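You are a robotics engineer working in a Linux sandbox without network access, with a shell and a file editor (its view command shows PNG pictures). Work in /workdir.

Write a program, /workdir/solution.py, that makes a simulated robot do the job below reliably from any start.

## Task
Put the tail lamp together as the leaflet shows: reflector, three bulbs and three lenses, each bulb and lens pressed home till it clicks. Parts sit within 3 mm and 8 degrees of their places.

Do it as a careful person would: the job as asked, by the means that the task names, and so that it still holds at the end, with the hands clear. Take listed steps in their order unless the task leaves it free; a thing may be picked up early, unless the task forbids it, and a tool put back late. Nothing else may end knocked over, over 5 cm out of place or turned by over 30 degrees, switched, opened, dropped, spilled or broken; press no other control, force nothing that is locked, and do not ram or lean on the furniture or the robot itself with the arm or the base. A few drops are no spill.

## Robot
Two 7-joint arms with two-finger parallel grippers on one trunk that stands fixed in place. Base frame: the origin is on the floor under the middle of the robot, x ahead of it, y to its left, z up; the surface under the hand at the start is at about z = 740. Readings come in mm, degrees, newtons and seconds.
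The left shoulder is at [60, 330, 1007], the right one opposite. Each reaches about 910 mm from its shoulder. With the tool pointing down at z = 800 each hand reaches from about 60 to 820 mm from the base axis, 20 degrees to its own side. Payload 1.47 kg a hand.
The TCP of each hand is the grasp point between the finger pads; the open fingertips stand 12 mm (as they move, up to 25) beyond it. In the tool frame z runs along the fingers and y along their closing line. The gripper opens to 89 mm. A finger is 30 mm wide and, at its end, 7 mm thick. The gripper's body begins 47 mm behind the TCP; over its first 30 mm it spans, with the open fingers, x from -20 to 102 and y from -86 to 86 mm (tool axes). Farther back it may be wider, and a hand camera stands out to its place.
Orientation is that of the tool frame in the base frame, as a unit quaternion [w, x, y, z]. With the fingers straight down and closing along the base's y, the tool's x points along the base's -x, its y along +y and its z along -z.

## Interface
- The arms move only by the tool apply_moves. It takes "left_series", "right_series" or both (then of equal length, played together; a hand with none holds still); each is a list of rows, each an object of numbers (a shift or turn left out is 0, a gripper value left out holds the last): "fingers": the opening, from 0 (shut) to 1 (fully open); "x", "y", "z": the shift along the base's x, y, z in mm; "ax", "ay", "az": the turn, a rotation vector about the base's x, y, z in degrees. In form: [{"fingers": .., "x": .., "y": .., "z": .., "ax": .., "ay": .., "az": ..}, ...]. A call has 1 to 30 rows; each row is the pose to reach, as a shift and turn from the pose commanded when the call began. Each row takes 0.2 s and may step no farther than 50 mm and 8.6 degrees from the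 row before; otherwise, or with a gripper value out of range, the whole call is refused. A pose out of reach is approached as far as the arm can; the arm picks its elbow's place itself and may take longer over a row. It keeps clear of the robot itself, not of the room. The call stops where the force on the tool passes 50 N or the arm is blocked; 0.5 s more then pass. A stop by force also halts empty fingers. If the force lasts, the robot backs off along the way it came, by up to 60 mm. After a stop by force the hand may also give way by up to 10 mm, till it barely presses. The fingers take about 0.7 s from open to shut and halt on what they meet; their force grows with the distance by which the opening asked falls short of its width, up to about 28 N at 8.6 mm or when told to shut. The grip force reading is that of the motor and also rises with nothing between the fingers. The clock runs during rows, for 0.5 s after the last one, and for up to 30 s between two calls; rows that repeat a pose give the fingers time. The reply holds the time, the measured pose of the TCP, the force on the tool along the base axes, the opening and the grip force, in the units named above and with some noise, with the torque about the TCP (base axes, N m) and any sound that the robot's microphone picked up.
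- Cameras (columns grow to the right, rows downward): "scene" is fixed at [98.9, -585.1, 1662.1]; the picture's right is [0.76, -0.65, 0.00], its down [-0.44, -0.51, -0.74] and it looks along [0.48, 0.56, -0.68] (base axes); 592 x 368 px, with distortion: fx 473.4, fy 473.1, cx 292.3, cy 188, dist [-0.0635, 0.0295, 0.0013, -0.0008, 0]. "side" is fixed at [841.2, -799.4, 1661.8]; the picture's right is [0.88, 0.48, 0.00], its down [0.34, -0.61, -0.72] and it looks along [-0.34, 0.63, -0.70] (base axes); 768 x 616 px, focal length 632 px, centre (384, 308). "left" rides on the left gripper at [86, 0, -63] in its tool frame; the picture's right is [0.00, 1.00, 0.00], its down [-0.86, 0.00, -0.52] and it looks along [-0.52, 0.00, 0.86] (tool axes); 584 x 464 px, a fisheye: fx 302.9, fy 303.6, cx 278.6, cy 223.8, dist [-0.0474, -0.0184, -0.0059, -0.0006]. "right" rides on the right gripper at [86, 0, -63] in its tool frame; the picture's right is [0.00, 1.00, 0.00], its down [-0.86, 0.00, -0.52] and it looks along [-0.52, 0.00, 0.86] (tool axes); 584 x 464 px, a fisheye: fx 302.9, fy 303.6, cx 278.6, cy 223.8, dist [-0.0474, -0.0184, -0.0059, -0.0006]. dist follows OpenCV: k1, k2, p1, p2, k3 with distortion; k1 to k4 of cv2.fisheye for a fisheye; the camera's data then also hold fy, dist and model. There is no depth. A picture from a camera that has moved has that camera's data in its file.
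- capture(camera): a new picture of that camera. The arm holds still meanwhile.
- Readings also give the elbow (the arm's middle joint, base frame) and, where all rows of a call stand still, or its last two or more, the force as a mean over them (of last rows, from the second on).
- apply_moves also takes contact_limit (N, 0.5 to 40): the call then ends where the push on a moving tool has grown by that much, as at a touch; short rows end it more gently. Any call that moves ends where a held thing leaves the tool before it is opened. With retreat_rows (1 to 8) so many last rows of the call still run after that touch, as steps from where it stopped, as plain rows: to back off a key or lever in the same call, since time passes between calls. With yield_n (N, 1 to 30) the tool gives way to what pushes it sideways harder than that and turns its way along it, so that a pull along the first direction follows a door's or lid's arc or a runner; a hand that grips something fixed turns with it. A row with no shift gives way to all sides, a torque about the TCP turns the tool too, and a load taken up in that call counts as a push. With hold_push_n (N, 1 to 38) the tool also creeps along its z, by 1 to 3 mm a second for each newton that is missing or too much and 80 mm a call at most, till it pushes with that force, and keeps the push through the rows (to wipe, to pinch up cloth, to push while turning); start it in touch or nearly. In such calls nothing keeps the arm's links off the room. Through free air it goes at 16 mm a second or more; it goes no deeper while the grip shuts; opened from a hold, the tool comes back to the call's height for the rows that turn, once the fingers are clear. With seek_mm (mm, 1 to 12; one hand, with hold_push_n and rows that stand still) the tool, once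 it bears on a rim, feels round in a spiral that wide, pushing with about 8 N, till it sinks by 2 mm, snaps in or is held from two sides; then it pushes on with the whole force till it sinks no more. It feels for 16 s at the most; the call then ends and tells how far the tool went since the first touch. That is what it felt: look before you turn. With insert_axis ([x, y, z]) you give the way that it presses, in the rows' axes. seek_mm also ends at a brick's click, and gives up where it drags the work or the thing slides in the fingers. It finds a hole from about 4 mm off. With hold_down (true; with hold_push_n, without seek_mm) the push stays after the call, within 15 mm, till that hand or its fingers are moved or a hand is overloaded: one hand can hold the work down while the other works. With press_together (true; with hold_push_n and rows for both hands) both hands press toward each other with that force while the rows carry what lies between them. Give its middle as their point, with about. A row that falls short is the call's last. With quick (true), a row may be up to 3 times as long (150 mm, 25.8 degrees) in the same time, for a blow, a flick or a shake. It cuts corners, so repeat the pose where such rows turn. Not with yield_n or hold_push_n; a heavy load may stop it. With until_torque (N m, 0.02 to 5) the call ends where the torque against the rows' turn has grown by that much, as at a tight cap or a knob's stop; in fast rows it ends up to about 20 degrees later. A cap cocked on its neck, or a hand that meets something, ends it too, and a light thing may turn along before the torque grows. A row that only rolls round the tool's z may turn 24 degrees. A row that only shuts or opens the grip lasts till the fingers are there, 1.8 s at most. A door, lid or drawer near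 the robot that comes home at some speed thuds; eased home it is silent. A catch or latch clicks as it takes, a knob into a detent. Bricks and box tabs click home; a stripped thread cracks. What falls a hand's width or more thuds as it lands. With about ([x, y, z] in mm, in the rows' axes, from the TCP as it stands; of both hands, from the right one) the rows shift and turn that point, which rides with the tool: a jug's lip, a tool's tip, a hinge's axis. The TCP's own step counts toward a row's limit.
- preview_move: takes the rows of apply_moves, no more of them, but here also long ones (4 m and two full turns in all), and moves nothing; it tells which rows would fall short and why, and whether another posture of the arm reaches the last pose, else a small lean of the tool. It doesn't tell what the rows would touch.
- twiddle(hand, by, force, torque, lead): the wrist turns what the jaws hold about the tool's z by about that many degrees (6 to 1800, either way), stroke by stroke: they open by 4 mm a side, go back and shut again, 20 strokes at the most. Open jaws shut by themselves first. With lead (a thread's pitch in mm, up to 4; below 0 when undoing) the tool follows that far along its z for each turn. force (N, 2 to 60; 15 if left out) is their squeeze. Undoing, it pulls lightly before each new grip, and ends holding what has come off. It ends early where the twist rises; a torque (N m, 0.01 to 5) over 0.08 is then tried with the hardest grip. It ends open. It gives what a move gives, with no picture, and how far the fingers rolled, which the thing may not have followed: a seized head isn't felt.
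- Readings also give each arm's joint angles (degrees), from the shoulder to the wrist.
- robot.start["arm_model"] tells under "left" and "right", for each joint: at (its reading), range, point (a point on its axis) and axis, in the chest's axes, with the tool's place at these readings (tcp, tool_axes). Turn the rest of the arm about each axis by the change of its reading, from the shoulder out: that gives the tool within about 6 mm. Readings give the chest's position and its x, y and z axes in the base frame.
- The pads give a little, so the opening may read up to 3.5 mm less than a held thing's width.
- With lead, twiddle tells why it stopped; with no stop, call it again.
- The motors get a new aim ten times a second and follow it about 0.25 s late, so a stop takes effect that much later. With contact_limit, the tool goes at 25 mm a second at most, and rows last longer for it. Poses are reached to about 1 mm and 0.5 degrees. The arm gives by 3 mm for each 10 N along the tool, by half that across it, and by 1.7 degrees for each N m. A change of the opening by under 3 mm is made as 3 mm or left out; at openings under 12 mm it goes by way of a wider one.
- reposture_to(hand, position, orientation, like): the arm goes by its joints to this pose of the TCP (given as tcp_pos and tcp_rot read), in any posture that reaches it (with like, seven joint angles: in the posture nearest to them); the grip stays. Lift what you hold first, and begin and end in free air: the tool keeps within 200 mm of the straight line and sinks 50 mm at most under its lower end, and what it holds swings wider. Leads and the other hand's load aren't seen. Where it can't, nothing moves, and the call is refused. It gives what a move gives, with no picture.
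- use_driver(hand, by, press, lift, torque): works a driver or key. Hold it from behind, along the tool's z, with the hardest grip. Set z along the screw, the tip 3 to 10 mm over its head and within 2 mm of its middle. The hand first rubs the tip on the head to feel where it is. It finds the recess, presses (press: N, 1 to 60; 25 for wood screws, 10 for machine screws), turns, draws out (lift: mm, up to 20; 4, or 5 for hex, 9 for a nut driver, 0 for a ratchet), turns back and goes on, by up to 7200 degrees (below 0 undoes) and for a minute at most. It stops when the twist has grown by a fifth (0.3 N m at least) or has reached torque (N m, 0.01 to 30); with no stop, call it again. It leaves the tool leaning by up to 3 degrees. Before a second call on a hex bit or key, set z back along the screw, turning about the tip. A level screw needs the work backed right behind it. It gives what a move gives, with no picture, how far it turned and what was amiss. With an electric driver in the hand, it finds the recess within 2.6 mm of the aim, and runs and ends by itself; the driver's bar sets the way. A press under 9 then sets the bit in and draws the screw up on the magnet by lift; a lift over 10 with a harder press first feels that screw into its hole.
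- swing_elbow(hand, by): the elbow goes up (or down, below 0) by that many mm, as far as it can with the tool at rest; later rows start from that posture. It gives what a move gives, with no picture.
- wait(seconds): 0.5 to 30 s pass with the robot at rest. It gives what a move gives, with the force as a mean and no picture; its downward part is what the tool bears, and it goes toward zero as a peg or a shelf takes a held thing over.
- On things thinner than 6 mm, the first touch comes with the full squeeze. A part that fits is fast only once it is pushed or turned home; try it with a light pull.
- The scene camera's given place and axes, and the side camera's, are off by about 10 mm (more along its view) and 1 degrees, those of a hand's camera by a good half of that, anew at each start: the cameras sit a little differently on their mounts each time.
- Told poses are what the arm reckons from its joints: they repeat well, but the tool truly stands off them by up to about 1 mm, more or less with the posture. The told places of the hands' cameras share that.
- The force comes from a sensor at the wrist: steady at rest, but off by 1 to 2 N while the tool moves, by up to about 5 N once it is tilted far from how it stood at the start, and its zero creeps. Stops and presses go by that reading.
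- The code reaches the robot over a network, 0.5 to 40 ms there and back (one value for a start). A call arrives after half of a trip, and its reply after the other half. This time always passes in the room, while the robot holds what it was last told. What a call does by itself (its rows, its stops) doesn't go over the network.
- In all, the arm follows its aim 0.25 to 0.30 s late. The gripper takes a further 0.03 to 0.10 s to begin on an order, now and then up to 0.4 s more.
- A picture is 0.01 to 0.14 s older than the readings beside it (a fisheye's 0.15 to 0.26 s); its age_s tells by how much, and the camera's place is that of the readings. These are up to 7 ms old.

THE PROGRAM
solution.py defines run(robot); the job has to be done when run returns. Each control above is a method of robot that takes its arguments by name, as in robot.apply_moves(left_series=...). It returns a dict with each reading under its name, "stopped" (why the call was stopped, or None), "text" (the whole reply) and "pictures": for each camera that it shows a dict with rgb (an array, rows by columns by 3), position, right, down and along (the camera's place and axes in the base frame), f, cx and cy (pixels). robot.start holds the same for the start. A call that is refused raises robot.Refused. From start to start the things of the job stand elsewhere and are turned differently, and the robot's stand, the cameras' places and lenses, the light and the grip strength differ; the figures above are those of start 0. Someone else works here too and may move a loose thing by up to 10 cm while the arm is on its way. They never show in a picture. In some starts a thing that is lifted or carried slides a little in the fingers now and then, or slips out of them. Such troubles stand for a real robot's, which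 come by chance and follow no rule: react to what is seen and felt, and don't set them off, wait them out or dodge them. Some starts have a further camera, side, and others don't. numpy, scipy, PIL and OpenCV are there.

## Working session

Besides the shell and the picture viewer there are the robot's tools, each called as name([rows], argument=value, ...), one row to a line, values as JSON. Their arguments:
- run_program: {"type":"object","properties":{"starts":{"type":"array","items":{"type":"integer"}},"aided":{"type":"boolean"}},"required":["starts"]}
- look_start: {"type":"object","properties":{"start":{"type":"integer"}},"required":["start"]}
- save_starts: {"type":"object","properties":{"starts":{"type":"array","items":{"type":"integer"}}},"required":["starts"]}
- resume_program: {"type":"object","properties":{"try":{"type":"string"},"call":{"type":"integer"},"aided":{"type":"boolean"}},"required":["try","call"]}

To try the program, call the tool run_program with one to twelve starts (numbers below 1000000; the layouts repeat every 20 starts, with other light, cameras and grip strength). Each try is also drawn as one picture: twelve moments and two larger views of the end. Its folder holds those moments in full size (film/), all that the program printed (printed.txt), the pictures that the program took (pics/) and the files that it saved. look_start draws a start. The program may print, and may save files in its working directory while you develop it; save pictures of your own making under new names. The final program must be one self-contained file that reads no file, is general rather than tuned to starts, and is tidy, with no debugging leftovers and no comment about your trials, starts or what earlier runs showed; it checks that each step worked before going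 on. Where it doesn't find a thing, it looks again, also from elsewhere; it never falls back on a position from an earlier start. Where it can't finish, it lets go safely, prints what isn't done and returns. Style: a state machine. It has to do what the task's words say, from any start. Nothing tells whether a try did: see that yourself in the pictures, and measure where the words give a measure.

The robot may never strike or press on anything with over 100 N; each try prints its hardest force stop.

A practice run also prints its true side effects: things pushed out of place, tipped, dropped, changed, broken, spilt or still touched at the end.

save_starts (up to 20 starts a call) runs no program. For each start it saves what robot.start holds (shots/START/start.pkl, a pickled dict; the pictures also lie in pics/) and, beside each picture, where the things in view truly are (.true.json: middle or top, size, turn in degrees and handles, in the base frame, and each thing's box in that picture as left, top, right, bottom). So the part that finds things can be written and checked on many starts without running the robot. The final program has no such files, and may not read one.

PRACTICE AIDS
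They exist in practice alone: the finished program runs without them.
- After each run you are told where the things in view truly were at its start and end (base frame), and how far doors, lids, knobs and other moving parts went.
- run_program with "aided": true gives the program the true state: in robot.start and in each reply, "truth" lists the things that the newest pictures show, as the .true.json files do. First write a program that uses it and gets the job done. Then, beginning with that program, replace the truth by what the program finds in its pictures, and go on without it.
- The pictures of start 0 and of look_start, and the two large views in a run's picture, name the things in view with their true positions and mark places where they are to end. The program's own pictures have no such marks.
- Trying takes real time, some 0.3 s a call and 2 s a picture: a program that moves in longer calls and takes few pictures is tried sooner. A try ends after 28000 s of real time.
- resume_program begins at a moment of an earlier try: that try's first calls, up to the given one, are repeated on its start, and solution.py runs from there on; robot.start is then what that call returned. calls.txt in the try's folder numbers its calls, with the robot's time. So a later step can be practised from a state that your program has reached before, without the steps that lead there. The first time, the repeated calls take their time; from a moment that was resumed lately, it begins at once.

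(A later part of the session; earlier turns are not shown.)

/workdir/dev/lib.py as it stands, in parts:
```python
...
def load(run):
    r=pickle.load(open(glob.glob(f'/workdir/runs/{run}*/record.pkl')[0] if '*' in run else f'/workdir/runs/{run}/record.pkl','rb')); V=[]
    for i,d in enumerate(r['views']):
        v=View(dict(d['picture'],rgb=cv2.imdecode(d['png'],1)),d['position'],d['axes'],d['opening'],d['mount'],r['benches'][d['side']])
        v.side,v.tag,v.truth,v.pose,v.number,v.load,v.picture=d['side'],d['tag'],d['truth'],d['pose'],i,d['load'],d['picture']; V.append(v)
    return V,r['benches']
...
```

```bash
cd /workdir && cat src/c_lamp.py src/d_parts.py
```

```text
# ---------------------------------------------------------------- the lamp's base

SOCKET_Y = (-100.0, 0.0, 100.0)
SOCKET_TOP, DECK_TOP, SEAT_TOP, BOARD_TOP = 56.0, 46.0, 40.0, 18.0
BOARD_SIZE = (84.0, 270.0)


def lamp_patches():
    """Points on the base with the brightness and warmth expected there."""
    cream = np.vstack([grid([-r, r], [y - 2.5, y + 2.5], [SOCKET_TOP]) for y, r in zip(SOCKET_Y, (4, 6, 4))]
                      + [grid([-4, 4], [-6, 6], [SOCKET_TOP])])
    silver = np.vstack([ring([0, y, 44.4], 15, 8)[0] for y in SOCKET_Y[::2]])
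    black = np.vstack([grid([-18, 0, 18], [-34, -24, 24, 34], [DECK_TOP]), grid([0], [-68, -58, -48, 48, 58, 68], [36])]
                      + [ring([0, y, SEAT_TOP], 25.5, 8)[0] for y in SOCKET_Y[::2]])
    wood = np.vstack([grid([-36, 36], np.linspace(-112, 112, 9), [BOARD_TOP]), grid([-24, 24], [-58, 58], [BOARD_TOP]),
                      grid([-20, 20], [-130, 130], [BOARD_TOP])])
    table = np.vstack([grid([-58, 58], np.linspace(-120, 120, 7), [0]), grid([-25, 25], [-152, 152], [0])])
    groups = ((cream, 1.0, 0.3), (silver, 0.7, 0.0), (black, -0.6, 0.0), (wood, -0.2, 1.0), (table, 0.2, 0.0))
    return np.vstack([g[0] for g in groups]), np.vstack([np.tile(g[1:], (len(g[0]), 1)) for g in groups])


def lamp_edges():
    """Edges of the base: points, tangents, the channel that shows them, its sign and least slope."""
    tops = [ring([0, y, SOCKET_TOP], r, 24) for y, r in zip(SOCKET_Y, (7.9, 10.9, 7.9))]
    slots = [rectangle([0, y, SOCKET_TOP], (3.8, length), (count, 1), 0.6)
             for y, length, count in zip(SOCKET_Y, (10, 16.5, 10), (4, 7, 4))]
    discs = [ring([0, y, 44.4], 21.4, 16) for y in SOCKET_Y[::2]]
    board = [rectangle([0, 0, BOARD_TOP], BOARD_SIZE, (14, 4), 0.9)]
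    groups = ((tops, 0, 1, 0.06), (slots, 0, -1, 0.08), (discs, 0, 1, 0.06), (board, 1, 1, 0.025))
    return [(*map(np.vstack, zip(*shapes)), *rest) for shapes, *rest in groups]


LAMP_PATCHES, LAMP_EDGES = lamp_patches(), lamp_edges()


def lamp_blocks(bench):
    """The table and the base as obstacles."""
    shapes = [(0, 0, (3000, 3000), 0), (0, BOARD_TOP, np.divide(BOARD_SIZE, 2), 0), (0, DECK_TOP, (24, 40), 0),
              (0, SEAT_TOP, (7, 100), 0), (0, SOCKET_TOP - 0.5, (0, 0), 11)]
    shapes += [(y, top, (0, 0), radius) for y in SOCKET_Y[::2] for top, radius in ((DECK_TOP, 28), (SOCKET_TOP - 0.5, 8))]
    return [Block(from_bench(bench, np.array([[0, y, 0]]))[0], bench[2] + top, half, radius, bench[3])
            for y, top, half, radius in shapes]


def work_bounds(bench):
    """What lies beyond the place of work isn't looked at, so the hands don't work there."""
    shapes = [(300, side * y, top, (550, 300)) for side in (1, -1) for y, top in ((730, 110), (790, 600))]
    return [Block(from_bench(bench, np.array([[x, y, 0]]))[0], bench[2] + top, half, 0, bench[3])
            for x, y, top, half in shapes + [(650, 0, 600, (300, 900))]]


def lamp_likeness(view, benches, exposed=True):
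    """How well the picture correlates with the lamp's base at each of these bench poses."""
    points, expected = LAMP_PATCHES
    pixels = view.project(from_bench(benches, points))
    image = cv2.GaussianBlur(np.dstack([view.brightness(), view.warmth()]), (0, 0), 0.8)
    plain = view.open * cv2.erode((image[..., 1] < 0.36).astype(np.uint8), np.ones((3, 3), np.uint8))
    weight = (sample(plain, pixels, cv2.INTER_NEAREST) * exposed)[..., None].astype(np.float32)
    count = weight.sum(1, keepdims=True) + 1e-6
    a, b = (weight * (v - (weight * v).sum(1, keepdims=True) / count) for v in (sample(image, pixels), expected))
    correlation = (a * b).sum(1) / np.sqrt(((a * a).sum(1) + 0.02) * ((b * b).sum(1) + 0.5))
    return correlation.mean(1) * np.minimum(1, count[:, 0, 0] / (0.55 * len(points)))


def align_lamp(view, bench, reach):
    """The best bench pose within reach of the given one, and its likeness."""
    exposed = in_sight(view.eye, from_bench(bench, LAMP_PATCHES[0]) + UP, lamp_blocks(bench))
    for step, count in ((3.0, round(reach / 3)), (1.0, 3), (0.4, 2)):
        shifts = np.arange(-count, count + 1) * step
        poses = bench + grid(shifts, shifts, [0], np.arange(-2, 3) * step * 0.7)
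        likeness = lamp_likeness(view, poses, exposed)
        bench = poses[likeness.argmax()]
    return bench, likeness.max()


def spot_lamp(view):
    """Search a whole picture for the base, starting from bright spots that may be sockets."""
    cell = 3.0
    offsets = np.arange(-540, 540, cell)
    points = grid(offsets, offsets, [0]).reshape(len(offsets), -1, 3) + [*view.eye[:2], TABLE_Z + SOCKET_TOP]
    plan = sample(view.brightness(), view.project(points))
    contrast = cv2.GaussianBlur(plan, (0, 0), 4 / cell) - cv2.GaussianBlur(plan, (0, 0), 16 / cell)
    spots = points[tuple(peaks(contrast * view.sees(points), 7, 70).T)]
    headings = np.arange(0, 180, 3.0)
    poses = np.array([[*(spot - y * level(h + 90))[:2], TABLE_Z, h]
                      for spot in spots for y in SOCKET_Y for h in headings]).reshape(-1, 4)
    if not len(poses):
        return None, 0.0
    best = poses[np.argsort(-lamp_likeness(view, poses))[:8]]
    bench, likeness = max((align_lamp(view, pose, 15) for pose in best), key=lambda found: found[1])
    bench[3] = bearing(bench) + wrap(bench[3] - bearing(bench), 180)
    return bench, likeness


def calibrate(views, bench, mount):
    """Fit the bench pose and the camera's mount (changed in place) to pictures of the base.

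    Returns the bench pose and the share of the sockets' edges that lie where the fit puts them.
    """
    anchors = np.vstack([grid([0], SOCKET_Y, [SOCKET_TOP]), grid([-35, 35], [-100, 100], [BOARD_TOP])])
    aligned = [(view, *align_lamp(view, bench, 24)) for view in views]
    marks = [(view, view.project(from_bench(pose, anchors))) for view, pose, likeness in aligned if likeness > 0.55]
    if len(marks) < 3:
        return bench, 0.0

    def solve(misses, scale, bench):
        def residuals(x):
            mount[:] = x[4:]
            return np.concatenate([*misses(x[:4]), scale * x[4:] / [5, 5, 5, 1, 1, 1], [scale * (x[2] - TABLE_Z) / 2]])
        x = least_squares(residuals, np.r_[bench, mount], loss="cauchy", f_scale=scale, x_scale=1.0).x
        mount[:] = x[4:]
        return x[:4]

    bench = solve(lambda b: [(v.project(from_bench(b, anchors)) - seen).ravel() for v, seen in marks], 2.0, bench)
    for reach in (4.0, 2.5, 1.5):
        found, hits = [], []
        for view, _ in marks:
            view.open = view.unhidden()
            channels, rows = (view.brightness(), view.warmth()), []
            for index, (points, tangents, channel, sign, least) in enumerate(LAMP_EDGES):
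                world = from_bench(bench, points)
                pixels = view.project(world)
                normals = unit(view.project(from_bench(bench, points + 0.1 * tangents)) - pixels)[:, ::-1] * [-1, 1]
                offset, slope = find_edges(channels[channel], pixels, normals, reach, sign)
                seen = view.sees(world)
                rows.append(np.c_[points, pixels + offset[:, None] * normals, normals][seen & (slope > least)])
                if index < 2:
                    hits.extend(((slope > least) & (np.abs(offset) < 1))[seen])
            found.append((view, np.vstack(rows)))
        bench = solve(lambda b: [((v.project(from_bench(b, r[:, :3])) - r[:, 3:5]) * r[:, 5:]).sum(1)
                                 for v, r in found], 0.4, bench)
    return bench, np.mean(hits)


# ---------------------------------------------------------------- the loose things

@dataclass(eq=False)
class Kind:
    """A sort of thing: a rectangle of these half sizes, grown by a radius that changes with height."""
    name: str
    profile: tuple          # (height, radius) from the foot up
    stain: object           # the View method in whose image it stands out
    depth: float            # by about how much
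    half: tuple = (0.0, 0.0)
    grip: float = 0.0       # height of the pads' lowest corner above the foot
    entry: float = 0.0      # height of the foot where it comes to its guide on the lamp
    home: float = 0.0       # height of the foot when it is home
    push: float = 0.0       # the hardest push that it is given; none if it only rests in its place
    blade: float = 0.0      # length of a bulb's blade

    def __post_init__(self):
        self.height, self.radius = np.max(self.profile, 0)
        self.waist = [height for height, radius in self.profile if radius == self.radius]
        self.width = 2 * (self.half[1] + self.radius)
        self.boxy = self.half[0] > 0
        self.sure = 0.4 if self.width > 45 else 0.56
        self.keyed = self.boxy or self.blade > 0
        outlines = [rectangle([0, 0, height], 2 * np.add(self.half, radius), (5, 7), 1)[0] if self.boxy
                    else ring([0, 0, height], radius, 32)[0] for height, radius in self.profile]
        self.surface = np.vstack(outlines)


REFLECTOR = Kind("reflector", ((0, 13), (8, 18.5), (16, 22)), View.brightness, 0.3, grip=5, entry=56, home=46)
STOP_BULB = Kind("stop bulb", ((8, 6), (11, 8.5), (15, 10), (27, 10), (32, 8.5), (35.5, 5), (37, 1)),
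                 View.white, 0.4, grip=17, entry=56, home=47.5, push=24, blade=15)
INDICATOR_BULB = Kind("indicator bulb", ((7.5, 4), (10, 6), (14, 7.5), (23, 7.5), (27, 6.3), (30, 3.5), (31, 1)),
                      View.amber, 0.3, grip=12, entry=56, home=47.5, push=24, blade=9)
TAIL_LENS = Kind("tail lens", ((0, 0), (50, 0)), View.red, 0.45, (43, 27), grip=18, entry=46, home=40, push=36)
INDICATOR_LENS = Kind("indicator lens", ((0, 25), (42, 25), (48, 19), (50, 3)),
                      View.amber, 0.6, grip=18, entry=45.5, home=40, push=32)
HOLDER = Kind("bulb holder", ((0, 0), (16, 0)), View.wood, 0.2, (85, 25))
LEAFLET_HALF_WIDTH = 210.0


@dataclass(eq=False)
class Part:
    """A thing of a kind: the middle of its underside and its axes, x along a box or a blade."""
    kind: Kind
    foot: np.ndarray
    axes: np.ndarray

    @property
    def yaw(self):
        return bearing(self.axes[:, 0])

    def place(self, points):
        return points @ self.axes.T + self.foot

    def surface(self):
        return self.place(np.vstack([self.kind.surface, np.zeros(3)]))

    def block(self):
        return Block(self.foot, self.foot[2] + self.kind.height, self.kind.half, self.kind.radius, self.yaw)

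    def seen_from(self, position, axes):
        return Part(self.kind, (self.foot - position) @ axes, axes.T @ self.axes)

    def carried_by(self, position, axes):
        return Part(self.kind, axes @ self.foot + position, axes @ self.axes)

    def shifted(self, motion):
        """Moved by a shift and by a turn about its middle."""
        axes = Rotation.from_rotvec(motion[3:], degrees=True).as_matrix() @ self.axes
        return Part(self.kind, self.foot + motion[:3] + (self.axes - axes)[:, 2] * self.kind.height / 2, axes)


def outline(view, part, count):
    """Points all round a part's outline in a picture, their pixels and the outward normals there."""
    surface = part.place(part.kind.surface)
    pixels = view.project(surface)
    hull = cv2.convexHull(pixels.astype(np.float32), returnPoints=False)[:, 0]
    hull = np.append(hull, hull[0])
    run = np.r_[0, np.cumsum(np.linalg.norm(np.diff(pixels[hull], axis=0), axis=1))]
    steps = (np.arange(count) + np.array([[0.3], [0.5], [0.7]])) * run[-1] / count
    before, points, after = np.stack([np.interp(steps, run, axis) for axis in surface[hull].T], -1)
    normals = unit(view.project(after) - view.project(before))[:, ::-1] * [1, -1]
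    return points, view.project(points), normals


ON_TABLE = np.diag([20.0, 20, 0, 0, 0, 20])[[0, 1, 5]]


def fit_outline(views, part, obstacles, motions=ON_TABLE, reaches=(7, 4, 2.5, 2)):
    """Move a part by these motions (rows, scaled to what is likely) till it fits the pictures' edges.

    Returns the part and the share of its visible outline that lies on an edge.
    """
    kind, total, share = part.kind, np.zeros(len(motions)), 0.0
    images = [kind.stain(view) for view in views]
    for reach in reaches:
        slopes, misses, hits = [np.zeros((0, len(motions)))], [[]], [[]]
        for view, image in zip(views, images):
            points, pixels, normals = outline(view, part, 64)
            offset, slope = find_edges(image, pixels, normals, reach, kind is not REFLECTOR)
            nearer, change = find_edges(view.colours, pixels + offset[:, None] * normals, normals, 1.5, 0)
            offset += nearer * (change > 0)
            seen = view.sees(points) & in_sight(view.eye, points + 0.5 * UP, obstacles)
            found = seen & (slope > min(0.03, kind.depth / 10))
            own = (points - part.foot) @ part.axes
            moved = [dot(view.project(part.shifted(0.01 * m).place(own)) - pixels, normals) * 100 for m in motions]
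            slopes.append(np.transpose(moved)[found])
            misses.append(offset[found])
            hits.append((found & (np.abs(offset) < 1.5))[seen])
        slopes, misses, hits = map(np.concatenate, (slopes, misses, hits))
        share = hits.sum() / max(len(hits), 16)
        step, scale = np.zeros(len(motions)), reach / 2
        for _ in range(6):
            weights = 0.5 / (1 + ((misses - slopes @ step) / scale) ** 2)
            step = np.linalg.solve(slopes.T * weights @ slopes + np.eye(len(step)), slopes.T * weights @ misses - total)
            scale = max(0.6 * scale, 0.5)
        total += step
        part = part.shifted(step @ motions)
    return part, share


def fullness(views, part):
    """How strongly a part's inside has the colour of its kind; about 1 if it is there."""
    values = []
    for view in views:
        points, pixels, normals = outline(view, part, 32)
        inner = pixels.mean(0) + (pixels - pixels.mean(0)) * np.array([0.3, 0.7])[:, None, None]
        image, seen = part.kind.stain(view), sample(view.open, inner, cv2.INTER_NEAREST) > 0
        if seen.any():
            around = np.percentile(sample(image, pixels + 4 * normals), 30)
            values.append(np.percentile(sample(image, inner)[seen], 65) - around)
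    return np.median(values) / part.kind.depth if values else 0.0


CELL = 2.0
PLAN_X, PLAN_Y = np.arange(-220, 320, CELL), np.arange(-440, 440, CELL)


def plan_points(bench, height):
    return from_bench(bench, np.stack(np.broadcast_arrays(PLAN_X[:, None], PLAN_Y, height), -1))


def plan_image(views, points, stain):
    """The pictures laid on a level plane and merged; those from nearer count more."""
    total, weights = np.zeros((2, *points.shape[:2]), np.float32)
    for view in views:
        pixels = view.project(points)
        weight = sample(view.open, pixels, cv2.INTER_NEAREST) * (200 / np.linalg.norm(points - view.eye, axis=-1)) ** 4
        total += weight * sample(stain(view), pixels)
        weights += weight
    return total / (weights + 0.02)


def matches(plan, half, radius, yaws, hollow=False):
    """How much a shape, or only its rim, stands out of a plan: the best score and its yaw in each cell."""
    span = np.arange(-1, 1.001, 1 / np.ceil((np.hypot(*half) + radius + 12) / CELL))
    offsets = grid(span, span).reshape(len(span), -1, 2) * CELL * (len(span) // 2)
    scores = []
    for yaw in yaws:
        outside = Block(np.zeros(3), 1e3, half, radius, yaw).distance(np.dstack([offsets, 0 * offsets[..., 0]]))
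        inner = (outside < 0.5) & (outside > (-2.5 if hollow else -1e3))
        outer = (outside > 3) & (outside < 11)
        scores.append(cv2.filter2D(plan, -1, (inner / inner.sum() - outer / outer.sum()).astype(np.float32)))
    return np.max(scores, 0), np.asarray(yaws)[np.argmax(scores, 0)]


def find_leaflet(views, bench):
    """The leaflet that leans behind the lamp, from the line where its paper meets the table."""
    points = plan_points(bench, 0.0)
    steps = [np.gradient(cv2.GaussianBlur(plan_image(views, points, stain), (0, 0), 1), axis=0) / size
             for stain, size in ((View.brightness, 0.05), (View.warmth, 0.008))]
    edge = np.clip(np.minimum(*steps), 0, 1) * (PLAN_X > 70)[:, None]
    score, yaws = matches(edge, (1.5, LEAFLET_HALF_WIDTH), 0, np.arange(-36, 37, 1.0))
    best = np.unravel_index(score.argmax(), score.shape)
    DEBUG.append(score[best])
    return [Slope(points[best], bench[3] + yaws[best], LEAFLET_HALF_WIDTH + 10)] if score[best] > 0.25 else []


def best_views(views, part, obstacles, count):
    middle = part.place(np.array([[0, 0, part.kind.height / 2]]))
    views = [view for view in views if view.sees(middle)[0] and in_sight(view.eye, middle, obstacles)[0]]
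    return sorted(views, key=lambda view: np.linalg.norm(view.eye - middle))[:count]


def confirm(views, part, obstacles, reaches=(7, 4, 2.5, 2)):
    """A standing part fitted to the pictures, with a mark of how sure it is that it stands there."""
    views = best_views(views, part, obstacles, 6)
    part, share = fit_outline(views, part, obstacles, ON_TABLE[:2 + part.kind.boxy], reaches)
    return part, share * (1 if part.kind is REFLECTOR else np.clip(fullness(views, part) / 0.6, 0, 1))


def find_parts(views, bench, kind, count, obstacles):
    """Up to so many things of a kind that stand on the free table."""
    hollow = kind is REFLECTOR
    stain = View.glint if hollow else lambda view: np.clip(kind.stain(view), 0, 1.5 * kind.depth)
    plan = np.min([plan_image(views, plan_points(bench, height), stain) for height in kind.waist], 0)
    points = plan_points(bench, 0.0)
    room = distance_to(obstacles[1:], points + 8 * UP)
    size = int((kind.width + 16) / CELL) | 1
    plan = cv2.morphologyEx(plan, cv2.MORPH_TOPHAT, np.ones((size, size), np.uint8)) * (room > 0)
    score, yaws = matches(plan, kind.half, kind.radius, np.arange(0, 180, 7.5 if kind.boxy else 180), hollow)
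    found = []
    for cell in map(tuple, peaks(score * (room > min(kind.width / 2 - 4, 7)), 9, count + 3)):
        guess = Part(kind, points[cell], frame(bench[3] + yaws[cell]))
        found.append(confirm(views, guess, obstacles))
    DEBUG.append(found)
    parts = []
    for part, mark in sorted(found, key=lambda entry: -entry[1]):
        taken = obstacles[1:] + [other.block() for other in parts]
        if mark > kind.sure and distance_to(taken, part.foot + 8 * UP) > min(kind.width / 2 - 3, 7):
            parts.append(part)
    return parts[:count]
DEBUG=[]
```

```bash
cd /workdir && cat src/f_hand.py src/g_plan.py src/h_job.py
```

```text
# ---------------------------------------------------------------- the arms

UPPER_ARM, FOREARM = 297.7, 351.2


class Trouble(Exception):
    """A step did not go as planned."""


class Hand:
    """One arm: its readings, what it can reach, and how it moves."""

    def __init__(self, robot, side):
        self.robot, self.side = robot, side
        self.sign = 1 if side == "left" else -1
        start = robot.start
        shoulder = start["arm_model"][side]["point"][0]
        self.shoulder = np.array(start["chest position"]) + shoulder @ np.array(start["chest axes"])
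        self.mount = np.zeros(6)
        self.bench = None
        self.load = None
        self.parked = False
        self.picture = start["pictures"][side]
        twist = 180 + self.sign * start[side + "_joint angles"][6]
        self.pose = np.array([0, 0, 0, twist + bearing(start[side + "_tcp_pos"] - self.shoulder), 0])
        self.read(start)

    def read(self, reply):
        value = lambda name: np.array(reply[f"{self.side}_{name}"], float)
        self.position, self.force, self.opening = value("tcp_pos"), value("force"), float(value("width"))
        self.moment, self.joints = value("moment"), value("joint angles")
        self.axes = Rotation.from_quat(np.roll(value("tcp_rot"), -1)).as_matrix()
        yaw = self.pose[3] + wrap(bearing(self.axes[:, 1]) - 90 - self.pose[3])
        self.pose = np.array([*self.position, yaw, np.degrees(np.arctan2(-self.axes[2, 0], -self.axes[2, 2]))])
        self.stopped, self.heard = reply.get("stopped"), str(reply.get("heard") or "")

    def view(self):
        """A picture, taken once the arm has come to rest."""
        self.read(self.robot.wait(seconds=0.5))
        self.picture = self.robot.capture(camera=self.side)["pictures"][self.side]
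        return View(self.picture, self.position, self.axes, self.opening, self.mount, self.bench)

    def posture(self, poses):
        """With the elbow straight up: the wrist's distance, its forward bend, the tool's twist, the joints."""
        tool = tool_axes(poses)
        along = tool[..., 2]
        forearm = flange = poses[..., :3] - 247 * along - self.shoulder
        outward = 0
        for _ in range(7):
            outward = unit(0.5 * outward + unit(forearm - along * dot(forearm, along)[..., None]))
            wrist = flange - 76 * outward
            stretch = np.linalg.norm(wrist, axis=-1)
            slope, heading = np.degrees(np.arcsin(wrist[..., 2] / stretch)), bearing(wrist)
            rise = slope - triangle_angle(stretch, FOREARM, UPPER_ARM) - 12.75
            forearm_axes = frame(heading, rise)
            forearm = forearm_axes[..., 0]
        lean = 79.85 - slope - triangle_angle(stretch, UPPER_ARM, FOREARM)
        ahead, aside, above = (dot(along, forearm_axes[..., k]) for k in range(3))
        twist = np.degrees(np.arctan2(-dot(outward, tool[..., 1]), -dot(outward, tool[..., 0])))
        twist = poses[..., 3] - heading + wrap(twist - poses[..., 3] + heading)
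        joints = np.stack([-self.sign * heading, lean, 0 * lean, 90 - rise - lean,
                           -self.sign * np.degrees(np.arctan2(aside, -above)), np.degrees(np.arccos(ahead)),
                           self.sign * (twist - 180)], -1)
        return stretch, np.degrees(np.arcsin(-above)), twist, joints

    def forward(self, joints):
        """The tool's positions and axes at these rows of joint angles."""
        model = self.robot.start["arm_model"][self.side]
        positions, axes = np.array(model["tcp"]), np.array(model["tool_axes"]).T
        for k in range(6, -1, -1):
            turn = Rotation.from_rotvec(np.outer(joints[:, k] - model["at"][k], model["axis"][k]), degrees=True)
            positions, axes = turn.apply(positions - model["point"][k]) + model["point"][k], turn.as_matrix() @ axes
        return positions - model["point"][0] + self.shoulder, axes

    def ease(self, poses):
        """How far these poses are from the arm's limits, in mm or half degrees; below 0 is beyond them."""
        stretch, bend, twist, _ = self.posture(poses)
        return np.minimum.reduce([638 - stretch, stretch - 240, 2 * (bend - 12), 2 * (166 - np.abs(twist - 180))])

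    def unwound(self, poses):
        """The same poses, with the yaws counted so that the last joint stays in its range."""
        poses = poses.copy()
        poses[..., 3] -= 360 * np.floor(self.posture(poses)[2] / 360)
        return poses

    def raised(self, pose, lift):
        """The way straight up from a pose; it bends toward the shoulder where the arm is too short."""
        poses = np.vstack([pose, line(pose, pose + [0, 0, lift, 0, 0], 20.0)])
        for _ in range(4):
            excess = np.maximum(self.posture(poses)[0] - 638, 0)
            poses[1:, :3] -= excess[1:, None] * level(bearing(pose[:3] - self.shoulder))
        return poses

    def shape(self):
        points = hand_shape(self.opening)
        return points if self.load is None else np.vstack([points, self.load.surface()])

    def send(self, rows, **options):
        self.parked = False
        self.read(self.robot.apply_moves(**{self.side + "_series": rows}, **options))

    def follow(self, path, **options):
        """Go through these poses, one a row, and come to rest at the last."""
        path = np.vstack([path, path[-1]])
        position, axes = self.position, self.axes
        for piece in np.array_split(path, -(-len(path) // 30)):
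            turns = Rotation.from_matrix(tool_axes(piece) @ axes.T).as_rotvec(degrees=True)
            self.send([row(shift, turn) for shift, turn in zip(piece[:, :3] - position, turns)], **options)
            if self.stopped and not options:
                raise Trouble(f"the {self.side} hand was stopped on its way")
            if self.stopped:
                return
            position, axes = piece[-1, :3], tool_axes(piece[-1])

    def move(self, goal, step=15.0):
        """A short straight move through free air, made up once if it falls short."""
        for _ in range(2):
            self.follow(line(self.pose, goal, step))
            if np.linalg.norm(self.position - goal[:3]) < 2 and np.abs(self.pose - goal)[3:].max() < 1:
                return
        raise Trouble(f"the {self.side} hand doesn't get there")

    def feel_to(self, goal, limit, step=4.0):
        """A slow straight move that ends at a touch; returns whether there was one."""
        self.follow(line(self.pose, goal, step), contact_limit=limit)
        return bool(self.stopped)

    def swing_to(self, goal):
        """Go by the joints to a pose in free air, with the elbow straight up."""
        self.parked = False
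        orientation = np.roll(Rotation.from_matrix(tool_axes(goal)).as_quat(), 1)
        reply = self.robot.reposture_to(hand=self.side, position=goal[:3].tolist(), orientation=orientation.tolist(),
                                        like=self.posture(goal)[3].tolist())
        self.pose = goal
        self.read(reply)
        if self.stopped:
            raise Trouble(f"the {self.side} hand was stopped on its way")

    def travel(self, goal, obstacles):
        """Up, across and down to a pose, no higher than the obstacles ask for."""
        shape, routes = self.shape(), []
        for height in min(self.pose[2], goal[2]) + np.arange(0, 300, 20):
            up, down = (self.raised(pose, max(0, height - pose[2])) for pose in (self.pose, goal))
            first = self.joints + self.posture(up[-1])[3] - self.posture(self.pose)[3]
            positions, axes = self.forward(np.linspace(first, self.posture(down[-1])[3], 25))
            clearance = distance_to(obstacles, shape @ np.swapaxes(axes, 1, 2) + positions[:, None]).min()
            routes.append((min(clearance, 25), up, down[::-1]))
            if clearance > 25:
                break
        clearance, up, down = max(routes, key=lambda route: route[0])
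        if clearance < 5:
            raise Trouble(f"the {self.side} hand has no free way")
        if up[-1, 2] > up[0, 2] + 1:
            self.follow(up[1:])
        self.swing_to(down[0])
        if down[0, 2] > goal[2] + 1:
            self.follow(down[1:])

    def open_to(self, width):
        self.send([{"fingers": float(np.clip(width / FULL_OPENING, 0, 1))}])

    def viewpoints(self, target, spots, obstacles, elevations, distances, margin):
        """The poses, clear of the obstacles, from which the camera sees these spots round a target.

        Each comes with its bearing, elevation, distance and the tool's yaw off that bearing.
        """
        sights = grid(np.arange(0, 360, 12), elevations, distances, (-24, 0, 24), np.arange(-40, 41, 10))
        eyes = target - sights[:, 2:3] * frame(sights[:, 0], -sights[:, 1])[..., 0]
        poses = np.c_[eyes, sights[:, 0] + sights[:, 3], sights[:, 4]]
        poses[:, :3] -= tool_axes(poses) @ CAMERA_AT
        poses = self.unwound(poses)
        own = View(self.picture, np.zeros(3), np.eye(3), FULL_OPENING, self.mount)
        good = (self.ease(poses) > 4) & own.sees((spots - poses[:, None, :3]) @ tool_axes(poses)).all(1)
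        good[good] = in_sight(eyes[good, None], spots, obstacles).all(1)
        good[good] = distance_to(obstacles, from_tool(poses[good], hand_shape(FULL_OPENING))).min(1) > margin
        return poses[good], sights[good, :4]


def row(shift=(0, 0, 0), turn=(0, 0, 0)):
    return dict(zip(("x", "y", "z", "ax", "ay", "az"), map(float, (*shift, *turn))))


def line(start, goal, step):
    """The poses after start up to goal, at most this many mm and 7 degrees apart."""
    change = goal - start
    count = int(np.ceil(max(np.linalg.norm(change[:3]) / step, np.linalg.norm(change[3:]) / 7, 1)))
    return start + np.arange(1, count + 1)[:, None] / count * change
# ---------------------------------------------------------------- choosing a grasp

FINGER_ROOM = 12.0
HOVER = 30.0
PITCHES = np.arange(-40, 41, 5.0)


@dataclass
class Grasp:
    hand: Hand
    pick: np.ndarray
    place: np.ndarray
    merit: float


def grasp_poses(part, yaws, pitches):
    """The tool poses that put the pads on a standing part, as low as its place on the lamp allows."""
    kind = part.kind
    across = np.clip(pitches / 3, -9, 9)
    height = kind.grip + np.abs(np.sin(np.radians(pitches))) * (PAD_HALF_WIDTH - np.abs(across))
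    poses = np.c_[part.foot + np.outer(height, UP), yaws, pitches]
    axes = tool_axes(poses)
    poses[:, :3] -= across[:, None] * axes[..., 0] + tip_reach(kind.width) * axes[..., 2]
    return poses


def grasp_merits(hand, poses, part, support, others):
    """Room and ease of these poses round a part; minus infinity where one won't do."""
    ease = np.minimum(hand.ease(poses), hand.ease(poses + [0, 0, HOVER, 0, 0]))
    merits = np.full(len(poses), -np.inf)
    pads, body = (from_tool(poses[ease > 0], piece) for piece in hand_pieces(part.kind.width + FINGER_ROOM))
    room = np.minimum(distance_to(others, pads).min(1), distance_to(support + others + [part.block()], body).min(1) - 2)
    fits = (room > 1.5) & (distance_to(support, pads).min(1) > 1)
    merits[ease > 0] = np.where(fits, 1.5 * np.minimum(room, 8) + 0.3 * np.minimum(ease[ease > 0], 24), -np.inf)
    return merits


def plan_grasp(hands, part, goal, support, others, keyed):
    """The best way for one of the hands to take a part and set it down at a goal, or None.

    The support is what the pads may come near: the table, the lamp and what is fitted on it.
    """
    yaws = part.yaw + np.arange(0, 360, 180 if part.kind.boxy else 7.5)
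    turns = grid(yaws, PITCHES)
    best = None
    for hand in hands:
        picks = hand.unwound(grasp_poses(part, *turns.T))
        places = hand.unwound(grasp_poses(goal, turns[:, 0] + goal.yaw - part.yaw, turns[:, 1]))
        at_pick, at_place = (grasp_merits(hand, poses, thing, support, others).reshape(len(yaws), -1)
                             for poses, thing in ((picks, part), (places, goal)))
        merits = np.minimum(at_pick[:, None], at_place) + 0.2 * (at_pick[:, None] + at_place)
        merits -= 0.15 * np.abs(PITCHES) + 0.002 * PITCHES ** 2
        shape = len(yaws), len(PITCHES), 5
        picks, places = picks.reshape(shape), places.reshape(shape)
        merits -= 0.004 * np.abs(picks[:, None, :, 3] - places[..., 3])
        if keyed:
            merits[np.abs(wrap(yaws[:, None] - yaws, 180)) > 1] = -np.inf
        i, j, k = np.unravel_index(merits.argmax(), merits.shape)
        if merits[i, j, k] > (best.merit if best else -np.inf):
            best = Grasp(hand, picks[i, k], places[j, k], merits[i, j, k])
    return best
# ---------------------------------------------------------------- the job

class Assembly:
    """The state machine: each state is a method that returns the next state."""

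    def __init__(self, robot):
        self.robot = robot
        self.hands = [Hand(robot, side) for side in ("left", "right")]
        self.workers = []
        self.hand = self.bench = None
        self.parts, self.fitted, self.fixtures = [], [], None
        self.views = []

    def run(self):
        state = self.find_lamp
        while state:
            state = state()

    def obstacles(self, *without):
        known = lamp_blocks(self.bench)
        if self.fixtures is None:
            sheet = Slope(from_bench(self.bench, np.array([[120, 0, 0]]))[0], self.bench[3], 600)
            return known + [sheet, Block(self.bench[:3], self.bench[2] + SOCKET_TOP - 1, (600, 600))]
        return known + self.fixtures + [part.block() for part in self.parts + self.fitted if part not in without]

    def park(self, hand):
        """Draw a hand back above the table, out of the other's way."""
        if hand.parked:
            return
        away = bearing(self.bench[:3] - hand.shoulder) + (12 if hand.sign > 0 else -35)
        twist = 35 if hand.posture(hand.pose)[2] < 180 else 325
        goal = np.r_[(hand.shoulder + 390 * level(away))[:2], self.bench[2] + 210, away + twist, 0]
        hand.travel(goal, self.obstacles())
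        hand.parked = True

    def use(self, hand):
        for other in self.hands:
            if other is not hand:
                self.park(other)
        self.hand = hand

    def look_like(self, target, spots, wish, margin):
        """A picture from as near as may be to a wished bearing, elevation, distance, yaw and pitch."""
        hand, obstacles = self.hand, self.obstacles()
        poses, sights = hand.viewpoints(target, spots, obstacles + work_bounds(self.bench),
                                        (45, 55, 65, 75, 85), (wish[2], wish[2] + 40), margin)
        if not len(poses):
            raise Trouble("there is no place to look from")
        off = np.c_[sights, poses[:, 4]] - wish
        off[:, 0] = wrap(off[:, 0] - bearing(target - hand.shoulder))
        hand.travel(poses[np.argmin(off ** 2 @ [0.3, 1, 0.2, 0.3, 1])], obstacles)
        return hand.view()

    def find_lamp(self):
        """Tilt the hand cameras toward the table till one of them shows the lamp's base."""
        wrists = [np.r_[hand.position[:2], min(hand.position[2], TABLE_Z + 240), hand.pose[3]] for hand in self.hands]
        for turn, pitch in ((0, 15), (50, 15), (-50, 15), (0, 30), (180, -10)):
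            for hand, (*place, yaw) in zip(self.hands, wrists):
                place = place + 247 * np.sin(np.radians(pitch)) * level(yaw + turn)
                goals = hand.unwound(np.array([[*place, yaw + turn + more, pitch] for more in (0, 15, -15, 30, -30)]))
                hand.swing_to(goals[np.argmax(hand.ease(goals) > 0)])
                self.bench, likeness = spot_lamp(hand.view())
                if likeness > 0.7:
                    distance = lambda hand: np.linalg.norm(self.bench[:2] - hand.shoulder[:2])
                    self.workers = sorted((hand for hand in self.hands if distance(hand) < 860), key=distance)[::-1]
                    return self.calibrate_hands
        return None

    def calibrate_hands(self):
        """Each hand looks at the base from all round, and then over its side of the table."""
        wishes = [(24, 55, 250, 0, 20), (60, 55, 220, 24, 0), (130, 75, 220, -24, -10), (180, 85, 220, 0, -30),
                  (230, 75, 220, 24, -10), (300, 55, 220, -24, 0)]
        for hand in self.workers:
            self.use(hand)
            sockets = from_bench(self.bench, grid([0], SOCKET_Y, [SOCKET_TOP]))
            order = 1 if hand.posture(hand.pose)[2] < 180 else -1
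            views = [self.look_like(sockets[1], sockets, wish, 30) for wish in wishes[::order]]
            hand.bench, share = calibrate(views, self.bench, hand.mount)
            print(hand.side, hand.bench.round(2), hand.mount.round(2), share)
            self.bench = hand.bench
            self.views += views
            for y in (-250, 250):
                target = from_bench(self.bench, np.array([[-10, y, 0]]))[0]
                if hand is min(self.workers, key=lambda hand: np.linalg.norm(target - hand.shoulder)):
                    spots = target + grid([-70, 70], [-70, 70], [SOCKET_TOP])
                    self.views += [self.look_like(target, spots, wish, 30)
                                   for wish in [(280, 65, 260, 0, 0), (180, 85, 280, 0, -20), (40, 65, 260, 0, 10)][::order]]
                    order = -order
        return None


def run(robot):
    Assembly(robot).run()
```

```bash
cd /workdir && cat dev/overlay.py dev/lib.py dev/t12.py dev/t14.py dev/last.sh dev/show.py
```

```text
# ======== development overlay ========
import pickle, sys, time
np.set_printoptions(suppress=True, linewidth=200, precision=2)
RECORD = []
_view = Hand.view
def _rec_view(self):
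    v = _view(self)
    f = sys._getframe(1); names = []
    while f and len(names) < 4: names.append(f.f_code.co_name); f = f.f_back
    RECORD.append(dict(side=self.side, picture={k: x for k, x in self.picture.items() if k != 'rgb'}, png=cv2.imencode('.png', v.rgb)[1],
                       position=v.position, axes=v.axes, opening=v.opening, mount=self.mount, tag='/'.join(names), pose=self.pose.copy(),
                       truth=self.robot.truth, load=None if self.load is None else (self.load.kind.name, self.load.foot.copy(), self.load.axes.copy())))
    v.number = len(RECORD) - 1
    return v
Hand.view = _rec_view
class Proxy:
    def __init__(s, r): s.r = r; s.start = r.start; s.Refused = r.Refused; s.truth = r.start.get('truth'); s.n = 0; s.log = open('log.txt', 'w')
    def __getattr__(s, name):
        def call(**kw):
            rep = getattr(s.r, name)(**kw); s.n += 1
            if name == 'capture':
                s.truth = rep.get('truth'); print(s.n, 'capture', len(RECORD), file=s.log); return rep
            side = s.side = kw.get('hand') or ('left' if 'left_series' in kw else 'right' if 'right_series' in kw else getattr(s, '__dict__').get('side', 'left'))
            f = sys._getframe(1); names = []
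            while f and len(names) < 5: names.append(f.f_code.co_name); f = f.f_back
            extra = [l for l in rep['text'].split('\n') if not l.startswith(('left', 'right', 'chest', 'clock')) and 'changed by as much' not in l]
            g = lambda k: np.array(rep[side + '_' + k])
            print(s.n, rep['clock'], '/'.join(n for n in names if n not in ('send', 'run', 'follow')), side[0], g('tcp_pos'), 'F', g('force'), 'M', g('moment'), 'w', g('width'), 'j', g('joint angles').round().astype(int), extra or '', file=s.log, flush=True)
            return rep
        return call
def run(robot):
    p = Proxy(robot); job = Assembly(p); t = time.time()
    try: job.run()
    finally:
        pickle.dump(dict(views=RECORD, benches={h.side: h.bench for h in job.hands}), open('record.pkl', 'wb'))
        print('calls', p.n, 'views', len(RECORD), 'real', round(time.time() - t))
import glob,pickle,json,sys,time
for f in sorted(glob.glob('/workdir/src/*.py')): exec(compile(open(f).read(),f,'exec'))
def start_view(d,h):
    q=d[h+'_tcp_rot']
    return View(d['pictures'][h],np.array(d[h+'_tcp_pos']),Rotation.from_quat([*q[1:],q[0]]).as_matrix(),d[h+'_width'],np.zeros(6))
def sheet(out,ims,cols,names=None):
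    ims=[np.ascontiguousarray(np.clip(i if i.ndim==3 else np.dstack([i]*3),0,255).astype(np.uint8)[:,:,::-1]) for i in ims]
    if names:
        for i,n in zip(ims,names): cv2.putText(i,str(n),(3,14),0,0.5,(0,255,255),1)
    H=max(i.shape[0] for i in ims);W=max(i.shape[1] for i in ims)
    ims=[cv2.copyMakeBorder(i,0,H-i.shape[0],0,W-i.shape[1],0) for i in ims]
    while len(ims)%cols: ims.append(ims[0]*0)
    cv2.imwrite(out,np.vstack([np.hstack(ims[i:i+cols]) for i in range(0,len(ims),cols)]))
def load(run):
    r=pickle.load(open(glob.glob(f'/workdir/runs/{run}*/record.pkl')[0] if '*' in run else f'/workdir/runs/{run}/record.pkl','rb')); V=[]
    for i,d in enumerate(r['views']):
        v=View(dict(d['picture'],rgb=cv2.imdecode(d['png'],1)),d['position'],d['axes'],d['opening'],d['mount'],r['benches'][d['side']])
        v.side,v.tag,v.truth,v.pose,v.number,v.load,v.picture=d['side'],d['tag'],d['truth'],d['pose'],i,d['load'],d['picture']; V.append(v)
    return V,r['benches']
def true_bench(s):
    s%=20
    if s in(3,13): return np.array([523.2,452.5,740,45])
    return np.array([690,{4:0,7:0,15:0,9:100}.get(s,50),740,0.])
np.set_printoptions(suppress=True,precision=2,linewidth=200)
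SURVEYS=[r[14:] for r in sorted(glob.glob('/workdir/runs/011_*'))]+['010_start0','010_start8','010_start13','009_start4']
def survey(run):
    V,B=load(run); s=int(run.split('start')[1]); T={}
    for v in V:
        for t in v.truth or []: T[(t['name'],tuple(t['centre']))]=t
    V=[v for v in V if 'calibrate' in v.tag]
    for v in V: v.open=v.unhidden()
    return V,B['left'],list(T.values()),s
NAMES={REFLECTOR:'reflector bowl',STOP_BULB:'stop lamp bulb',TAIL_LENS:'tail lamp lens',INDICATOR_BULB:'indicator bulb',INDICATOR_LENS:'indicator lens',HOLDER:'bulb holder'}
KINDS={n:k for k,n in NAMES.items()}
def true_part(t): k=KINDS[t['name']]; return Part(k,np.array([*t['centre'][:2],740.]),frame(t['yaw']))
def crop(v,p,size=240,edges=True,img=None,pad=1.35):
    pts,px,n=outline(v,p,64); c=(px.min(0)+px.max(0))/2; r=max((px.max(0)-px.min(0)).max()/2*pad,14); k=size/(2*r)
    M=np.array([[k,0,size/2-k*c[0]],[0,k,size/2-k*c[1]]]); im=cv2.warpAffine(v.rgb if img is None else np.dstack([np.clip(img,0,255).astype(np.uint8)]*3),M,(size,size),flags=cv2.INTER_CUBIC)
    off,sl=find_edges(p.kind.stain(v),px,n,4,p.kind is not REFLECTOR)
    for q,e,s in zip(px,px+off[:,None]*n,sl):
        cv2.circle(im,tuple((M@[*q,1]).round().astype(int).tolist()),1,(0,255,0),-1)
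        if edges and s>p.kind.depth/10: cv2.circle(im,tuple((M@[*e,1]).round().astype(int).tolist()),1,(0,120,255),-1)
    return im
from lib import *
NAMES={REFLECTOR:'reflector bowl',STOP_BULB:'stop lamp bulb',TAIL_LENS:'tail lamp lens',INDICATOR_BULB:'indicator bulb',INDICATOR_LENS:'indicator lens',HOLDER:'bulb holder'}
if __name__=='__main__':
  for run in SURVEYS:
    V,b,T,s=survey(run); t0=time.time()
    obs=lamp_blocks(b); L=find_leaflet(V,b); obs+=L
    tl=[t for t in T if t['name']=='lamp leaflet']; o=''
    if L and tl: oo='leaf %.2f %s %.0f'%(DEBUG[-1],(np.array(tl[0]['centre'])-L[0].foot)[:2]@frame(L[0].yaw)[:2,:2].round(3),wrap(L[0].yaw-tl[0]['yaw']-90))
    for k,n in((TAIL_LENS,1),(INDICATOR_LENS,2),(HOLDER,1),(REFLECTOR,1),(STOP_BULB,1),(INDICATOR_BULB,2)):
        P=find_parts(V,b,k,n,obs); obs+=[p.block() for p in P]; tr=[t for t in T if t['name']==NAMES[k]]
        good={};bad=0
        for rank,(p,m) in enumerate(DEBUG[-1]):
            d=[np.linalg.norm(p.foot[:2]-t['centre'][:2]) for t in tr]; i=np.argmin(d)
            if d[i]<5:
                if m>good.get(i,(0,))[0]: good[i]=(m,d[i],rank)
            elif distance_to(obs[1:],p.foot+8*UP)>4: bad=max(bad,m)
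        o+=' | '+' '.join('%.2f/%.1f#%d'%g for g in good.values())+(' MISS' if len(good)<n else '')+' x%.2f'%bad
    print(s,o,'%.1fs'%(time.time()-t0))
from lib import *
L=pickle.load(open('dev/layouts.pkl','rb'))
class Rb: pass
r=Rb(); r.start=pickle.load(open(f'shots/0/start.pkl','rb')); H=[Hand(r,'left'),Hand(r,'right')]
rng=np.random.default_rng(int(sys.argv[1])); move=len(sys.argv)>2
for s in range(20):
    b=true_bench(s); P=[true_part(t) for t in L[s] if t['name'] in KINDS and t['name']!='bulb holder']
    fix=[Part(HOLDER,from_bench(b,np.array([[-105,-170,0.]]))[0],frame(b[3]+90)).block(),Slope(from_bench(b,np.array([[165,20,0.]]))[0],b[3]-5,215)]+work_bounds(b)
    sup=lamp_blocks(b); o=''; t=time.time()
    for k,ys in((REFLECTOR,[0]),(STOP_BULB,[0]),(INDICATOR_BULB,[100,-100]),(TAIL_LENS,[0]),(INDICATOR_LENS,[100,-100])):
        Q=sorted([p for p in P if p.kind is k],key=lambda p:-to_bench(b,p.foot)[1])
        for p,y in zip(Q,ys):
            P.remove(p); oth=fix+[q.block() for q in P]
            if move:
                for _ in range(50):
                    f=p.foot+level(rng.uniform(0,360))*rng.uniform(30,100); l=to_bench(b,f)
                    if distance_to(oth+sup[1:],f+UP)>k.radius+np.hypot(*k.half)+12 and l[0]>-170 and l[1]>-320: p=Part(k,f,frame(rng.uniform(0,360))); break
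            g=Part(k,from_bench(b,np.array([[0,y,k.home]]))[0],frame(b[3]+90))
            G=plan_grasp(H,p,g,sup,oth,k.keyed); sup=sup+[g.block()]
            o+=' | '+('NONE%s'%p.foot[:2].round() if G is None else '%s%+3.0f %3.0f>%3.0f %2.0f'%(G.hand.side[0],G.pick[4],G.hand.posture(G.pick)[2],G.hand.posture(G.place)[2],G.merit))
    print('%2d'%s,o)
print(time.time()-t)
d=$(ls -d /workdir/runs/* | tail -1); echo $d; cut -c1-${1:-200} $d/printed.txt
import sys,pickle,cv2,numpy as np
# show.py out scale cols rot files...
out,sc,cols,rot=sys.argv[1],float(sys.argv[2]),int(sys.argv[3]),int(sys.argv[4])
ims=[]
for f in sys.argv[5:]:
    if f.endswith('.pkl'):
        r=pickle.load(open(f,'rb')); im=list(r['pictures'].values())[0]['rgb'][:,:,::-1]
    else: im=cv2.imread(f)
    if rot: im=im[::-1,::-1]
    im=cv2.resize(im,None,fx=sc,fy=sc,interpolation=cv2.INTER_CUBIC if sc>1 else cv2.INTER_AREA)
    cv2.putText(im,f.split('/')[-1],(5,20),0,0.6,(0,255,255),1)
    ims.append(im)
H=max(i.shape[0] for i in ims);W=max(i.shape[1] for i in ims)
ims=[cv2.copyMakeBorder(i,0,H-i.shape[0],0,W-i.shape[1],0) for i in ims]
while len(ims)%cols: ims.append(ims[0]*0)
cv2.imwrite(out,np.vstack([np.hstack(ims[i:i+cols]) for i in range(0,len(ims),cols)]))
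```

View /workdir/start0/pics/000_side.png

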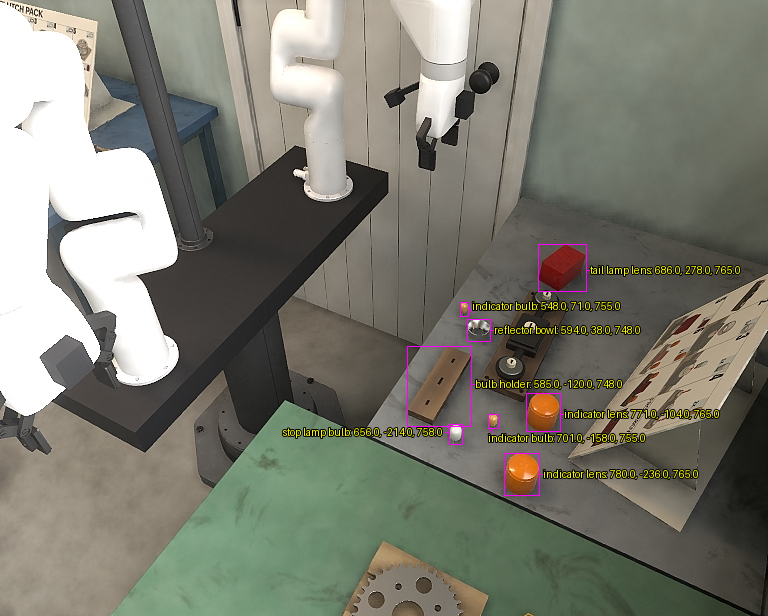

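```bash
cd /workdir && ls runs | tr '\n' ' '; ls runs/011_start1; cat dev/ex1.py | head -120; python3 - <<'E'
import pickle
L=pickle.load(open('dev/layouts.pkl','rb'))
for t in L[0]: print(t)
E
```

```text
002_start0 003_start0 004_start0 005_start0 006_start0 007_start0 008_start0 008_start3 009_start0 009_start4 010_start0 010_start1 010_start10 010_start13 010_start2 010_start5 010_start6 010_start7 010_start8 010_start9 011_start1 011_start10 011_start2 011_start3 011_start5 011_start6 011_start7 011_start9 calls.txt
film
film.png
log.txt
pics
printed.txt
record.pkl
solution.py
def tip(T, yaw, pitch, tipz, fin):
    return np.array([T[0], T[1], tipz]) - ori(yaw, pitch).apply([0, 0, fin])
def run(robot):
    L = Arm(robot, 'left'); R = Arm(robot, 'right')
    L.canon([500, 150, 950], 0, 0)
    R.canon([480, -400, 1050], 90, 0)
    R.go([460, -100, 1020], 90, 55); R.snap('g0')
    L.go([500, 150, 950], 90, 0); R.snap('g1'); L.snap('g1l')
    L.grip(15); R.snap('g2')
    L.canon([400, 330, 1050], 20, 0); L.grip(89)
    R.go([500, -250, 950], 90, 0)
    R.go([656, -214, 860], 181, -15, fingers=40 / 89)
    off = ori(181, -15).apply([0, 0, -14])
    R.go(np.array([656, -214, 768]) + off); R.snap('w0'); R.grip(0); R.snap('w1')
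    held = R.R.inv().apply(np.array([656, -214, 740]) - R.last['right_tcp_pos'])
    R.go(R.p + [0, 0, 60]); R.truth('stop')
    def at(T, yaw, pitch): return np.array(T) - ori(yaw, pitch).apply(held)
    for dx, dy, a in ((0, 0, 0), (1.5, 0, 0), (-2.5, 0, 0), (0, 0, 5), (0, 0, 10)):
        print('--- holder', dx, dy, a)
        R.to(at([585 + dx, -120 + dy, 762], 180 + a, -15), 180 + a, -15); z = R.p[2] - 6
        R.down(18, 2.5); R.press(3, n=3); print('   depth', z - R.last['right_tcp_pos'][2])
        R.truth('stop'); R.go(R.p + [0, 0, 25])
    R.go(R.p + [0, 0, 50])
    R.to(at([690, 50, 830], 180, -15), 180, -15); R.snap('w2')
    for dx, dy, a in ((0, 0, 0), (0, 0, 3), (0, 0, 5), (0, 0, -4), (0, 0, -8)):
        print('--- socket', dx, dy, a)
        R.to(at([690 + dx, 50 + dy, 802], 180 + a, -15), 180 + a, -15); z = R.p[2] - 6
        R.down(16, 2.5); R.press(3, n=3); print('   depth', z - R.last['right_tcp_pos'][2])
        R.truth('stop')
        if a != -8: R.go(R.p + [0, 0, 20])
    for i in range(8):
        R.go(R.p + at([0, 0, 0], R.yaw + 1.5, -15) - at([0, 0, 0], R.yaw, -15), R.yaw + 1.5, hold=2); print('   depth', z - R.last['right_tcp_pos'][2])
        if z - R.last['right_tcp_pos'][2] > 3: break
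    R.press(30); R.truth('stop')
    R.go(R.last['right_tcp_pos']); R.grip(36); R.go(R.p + [0, 0, 70]); R.truth('stop')
    R.go([700, -104, 880], 200, -20, fingers=70 / 89)
    R.go([771, -104, 880], 200, -20)
    R.go([771, -104, 778]); R.snap('l0'); R.grip(0); R.snap('l1')
    held = R.R.inv().apply(np.array([771, -104, 740]) - R.last['right_tcp_pos'])
    R.go(R.p + [0, 0, 100])
    R.to(at([690, -50, 840], 200, -20))
    for dx, dy in ((0, 0), (1.5, 0), (0, -2.5), (-3.5, 0), (0, 0)):
        print('--- lens', dx, dy)
        R.go(R.p + [0, 0, 15])
        R.to(at([690 + dx, -50 + dy, 790], 200, -20)); z = R.p[2] - 4
        R.down(14, 2.5); R.press(3, n=3); print('   depth', z - R.last['right_tcp_pos'][2])
        R.truth('indicator lens')
    R.press(34); R.truth('indicator lens')
    R.go(R.last['right_tcp_pos']); R.grip(70); R.go(R.p + [0, 0, 70]); R.truth('indicator lens')
{'name': 'reflector bowl', 'centre': [594.0, 38.0, 748.0], 'size': [44.0, 44.0, 16.0], 'yaw': -175.0, 'tilt': 0, 'foot_top_z': [740.0, 756.0], 'box': [189, 222, 220, 253]}
{'name': 'stop lamp bulb', 'centre': [656.0, -214.0, 758.0], 'size': [20.0, 20.0, 37.0], 'yaw': 91.0, 'tilt': 0, 'foot_top_z': [740.0, 777.0], 'box': [77, 257, 92, 275]}
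{'name': 'tail lamp lens', 'centre': [686.0, 278.0, 765.0], 'size': [86.0, 54.0, 50.0], 'yaw': 72.0, 'tilt': 0, 'foot_top_z': [740.0, 790.0], 'box': [327, 263, 393, 320]}
{'name': 'indicator bulb', 'centre': [548.0, 71.0, 755.0], 'size': [15.0, 15.0, 31.0], 'yaw': 94.0, 'tilt': 0, 'foot_top_z': [740.0, 771.0], 'box': [217, 207, 229, 221]}
{'name': 'indicator bulb', 'centre': [701.0, -158.0, 755.0], 'size': [15.0, 15.0, 31.0], 'yaw': 4.0, 'tilt': 0, 'foot_top_z': [740.0, 771.0], 'box': [108, 277, 119, 293]}
{'name': 'indicator lens', 'centre': [771.0, -104.0, 765.0], 'size': [50.0, 50.0, 50.0], 'yaw': 17.0, 'tilt': 0, 'foot_top_z': [740.0, 790.0], 'box': [131, 298, 147, 321]}
{'name': 'indicator lens', 'centre': [780.0, -236.0, 765.0], 'size': [50.0, 50.0, 50.0], 'yaw': 130.0, 'tilt': 0, 'foot_top_z': [740.0, 790.0], 'box': [81, 294, 113, 329]}
{'name': 'bulb holder', 'centre': [585.0, -120.0, 748.0], 'size': [170.0, 50.0, 16.0], 'yaw': -90.0, 'tilt': 0, 'foot_top_z': [740.0, 756.0], 'box': [72, 213, 165, 248]}
```

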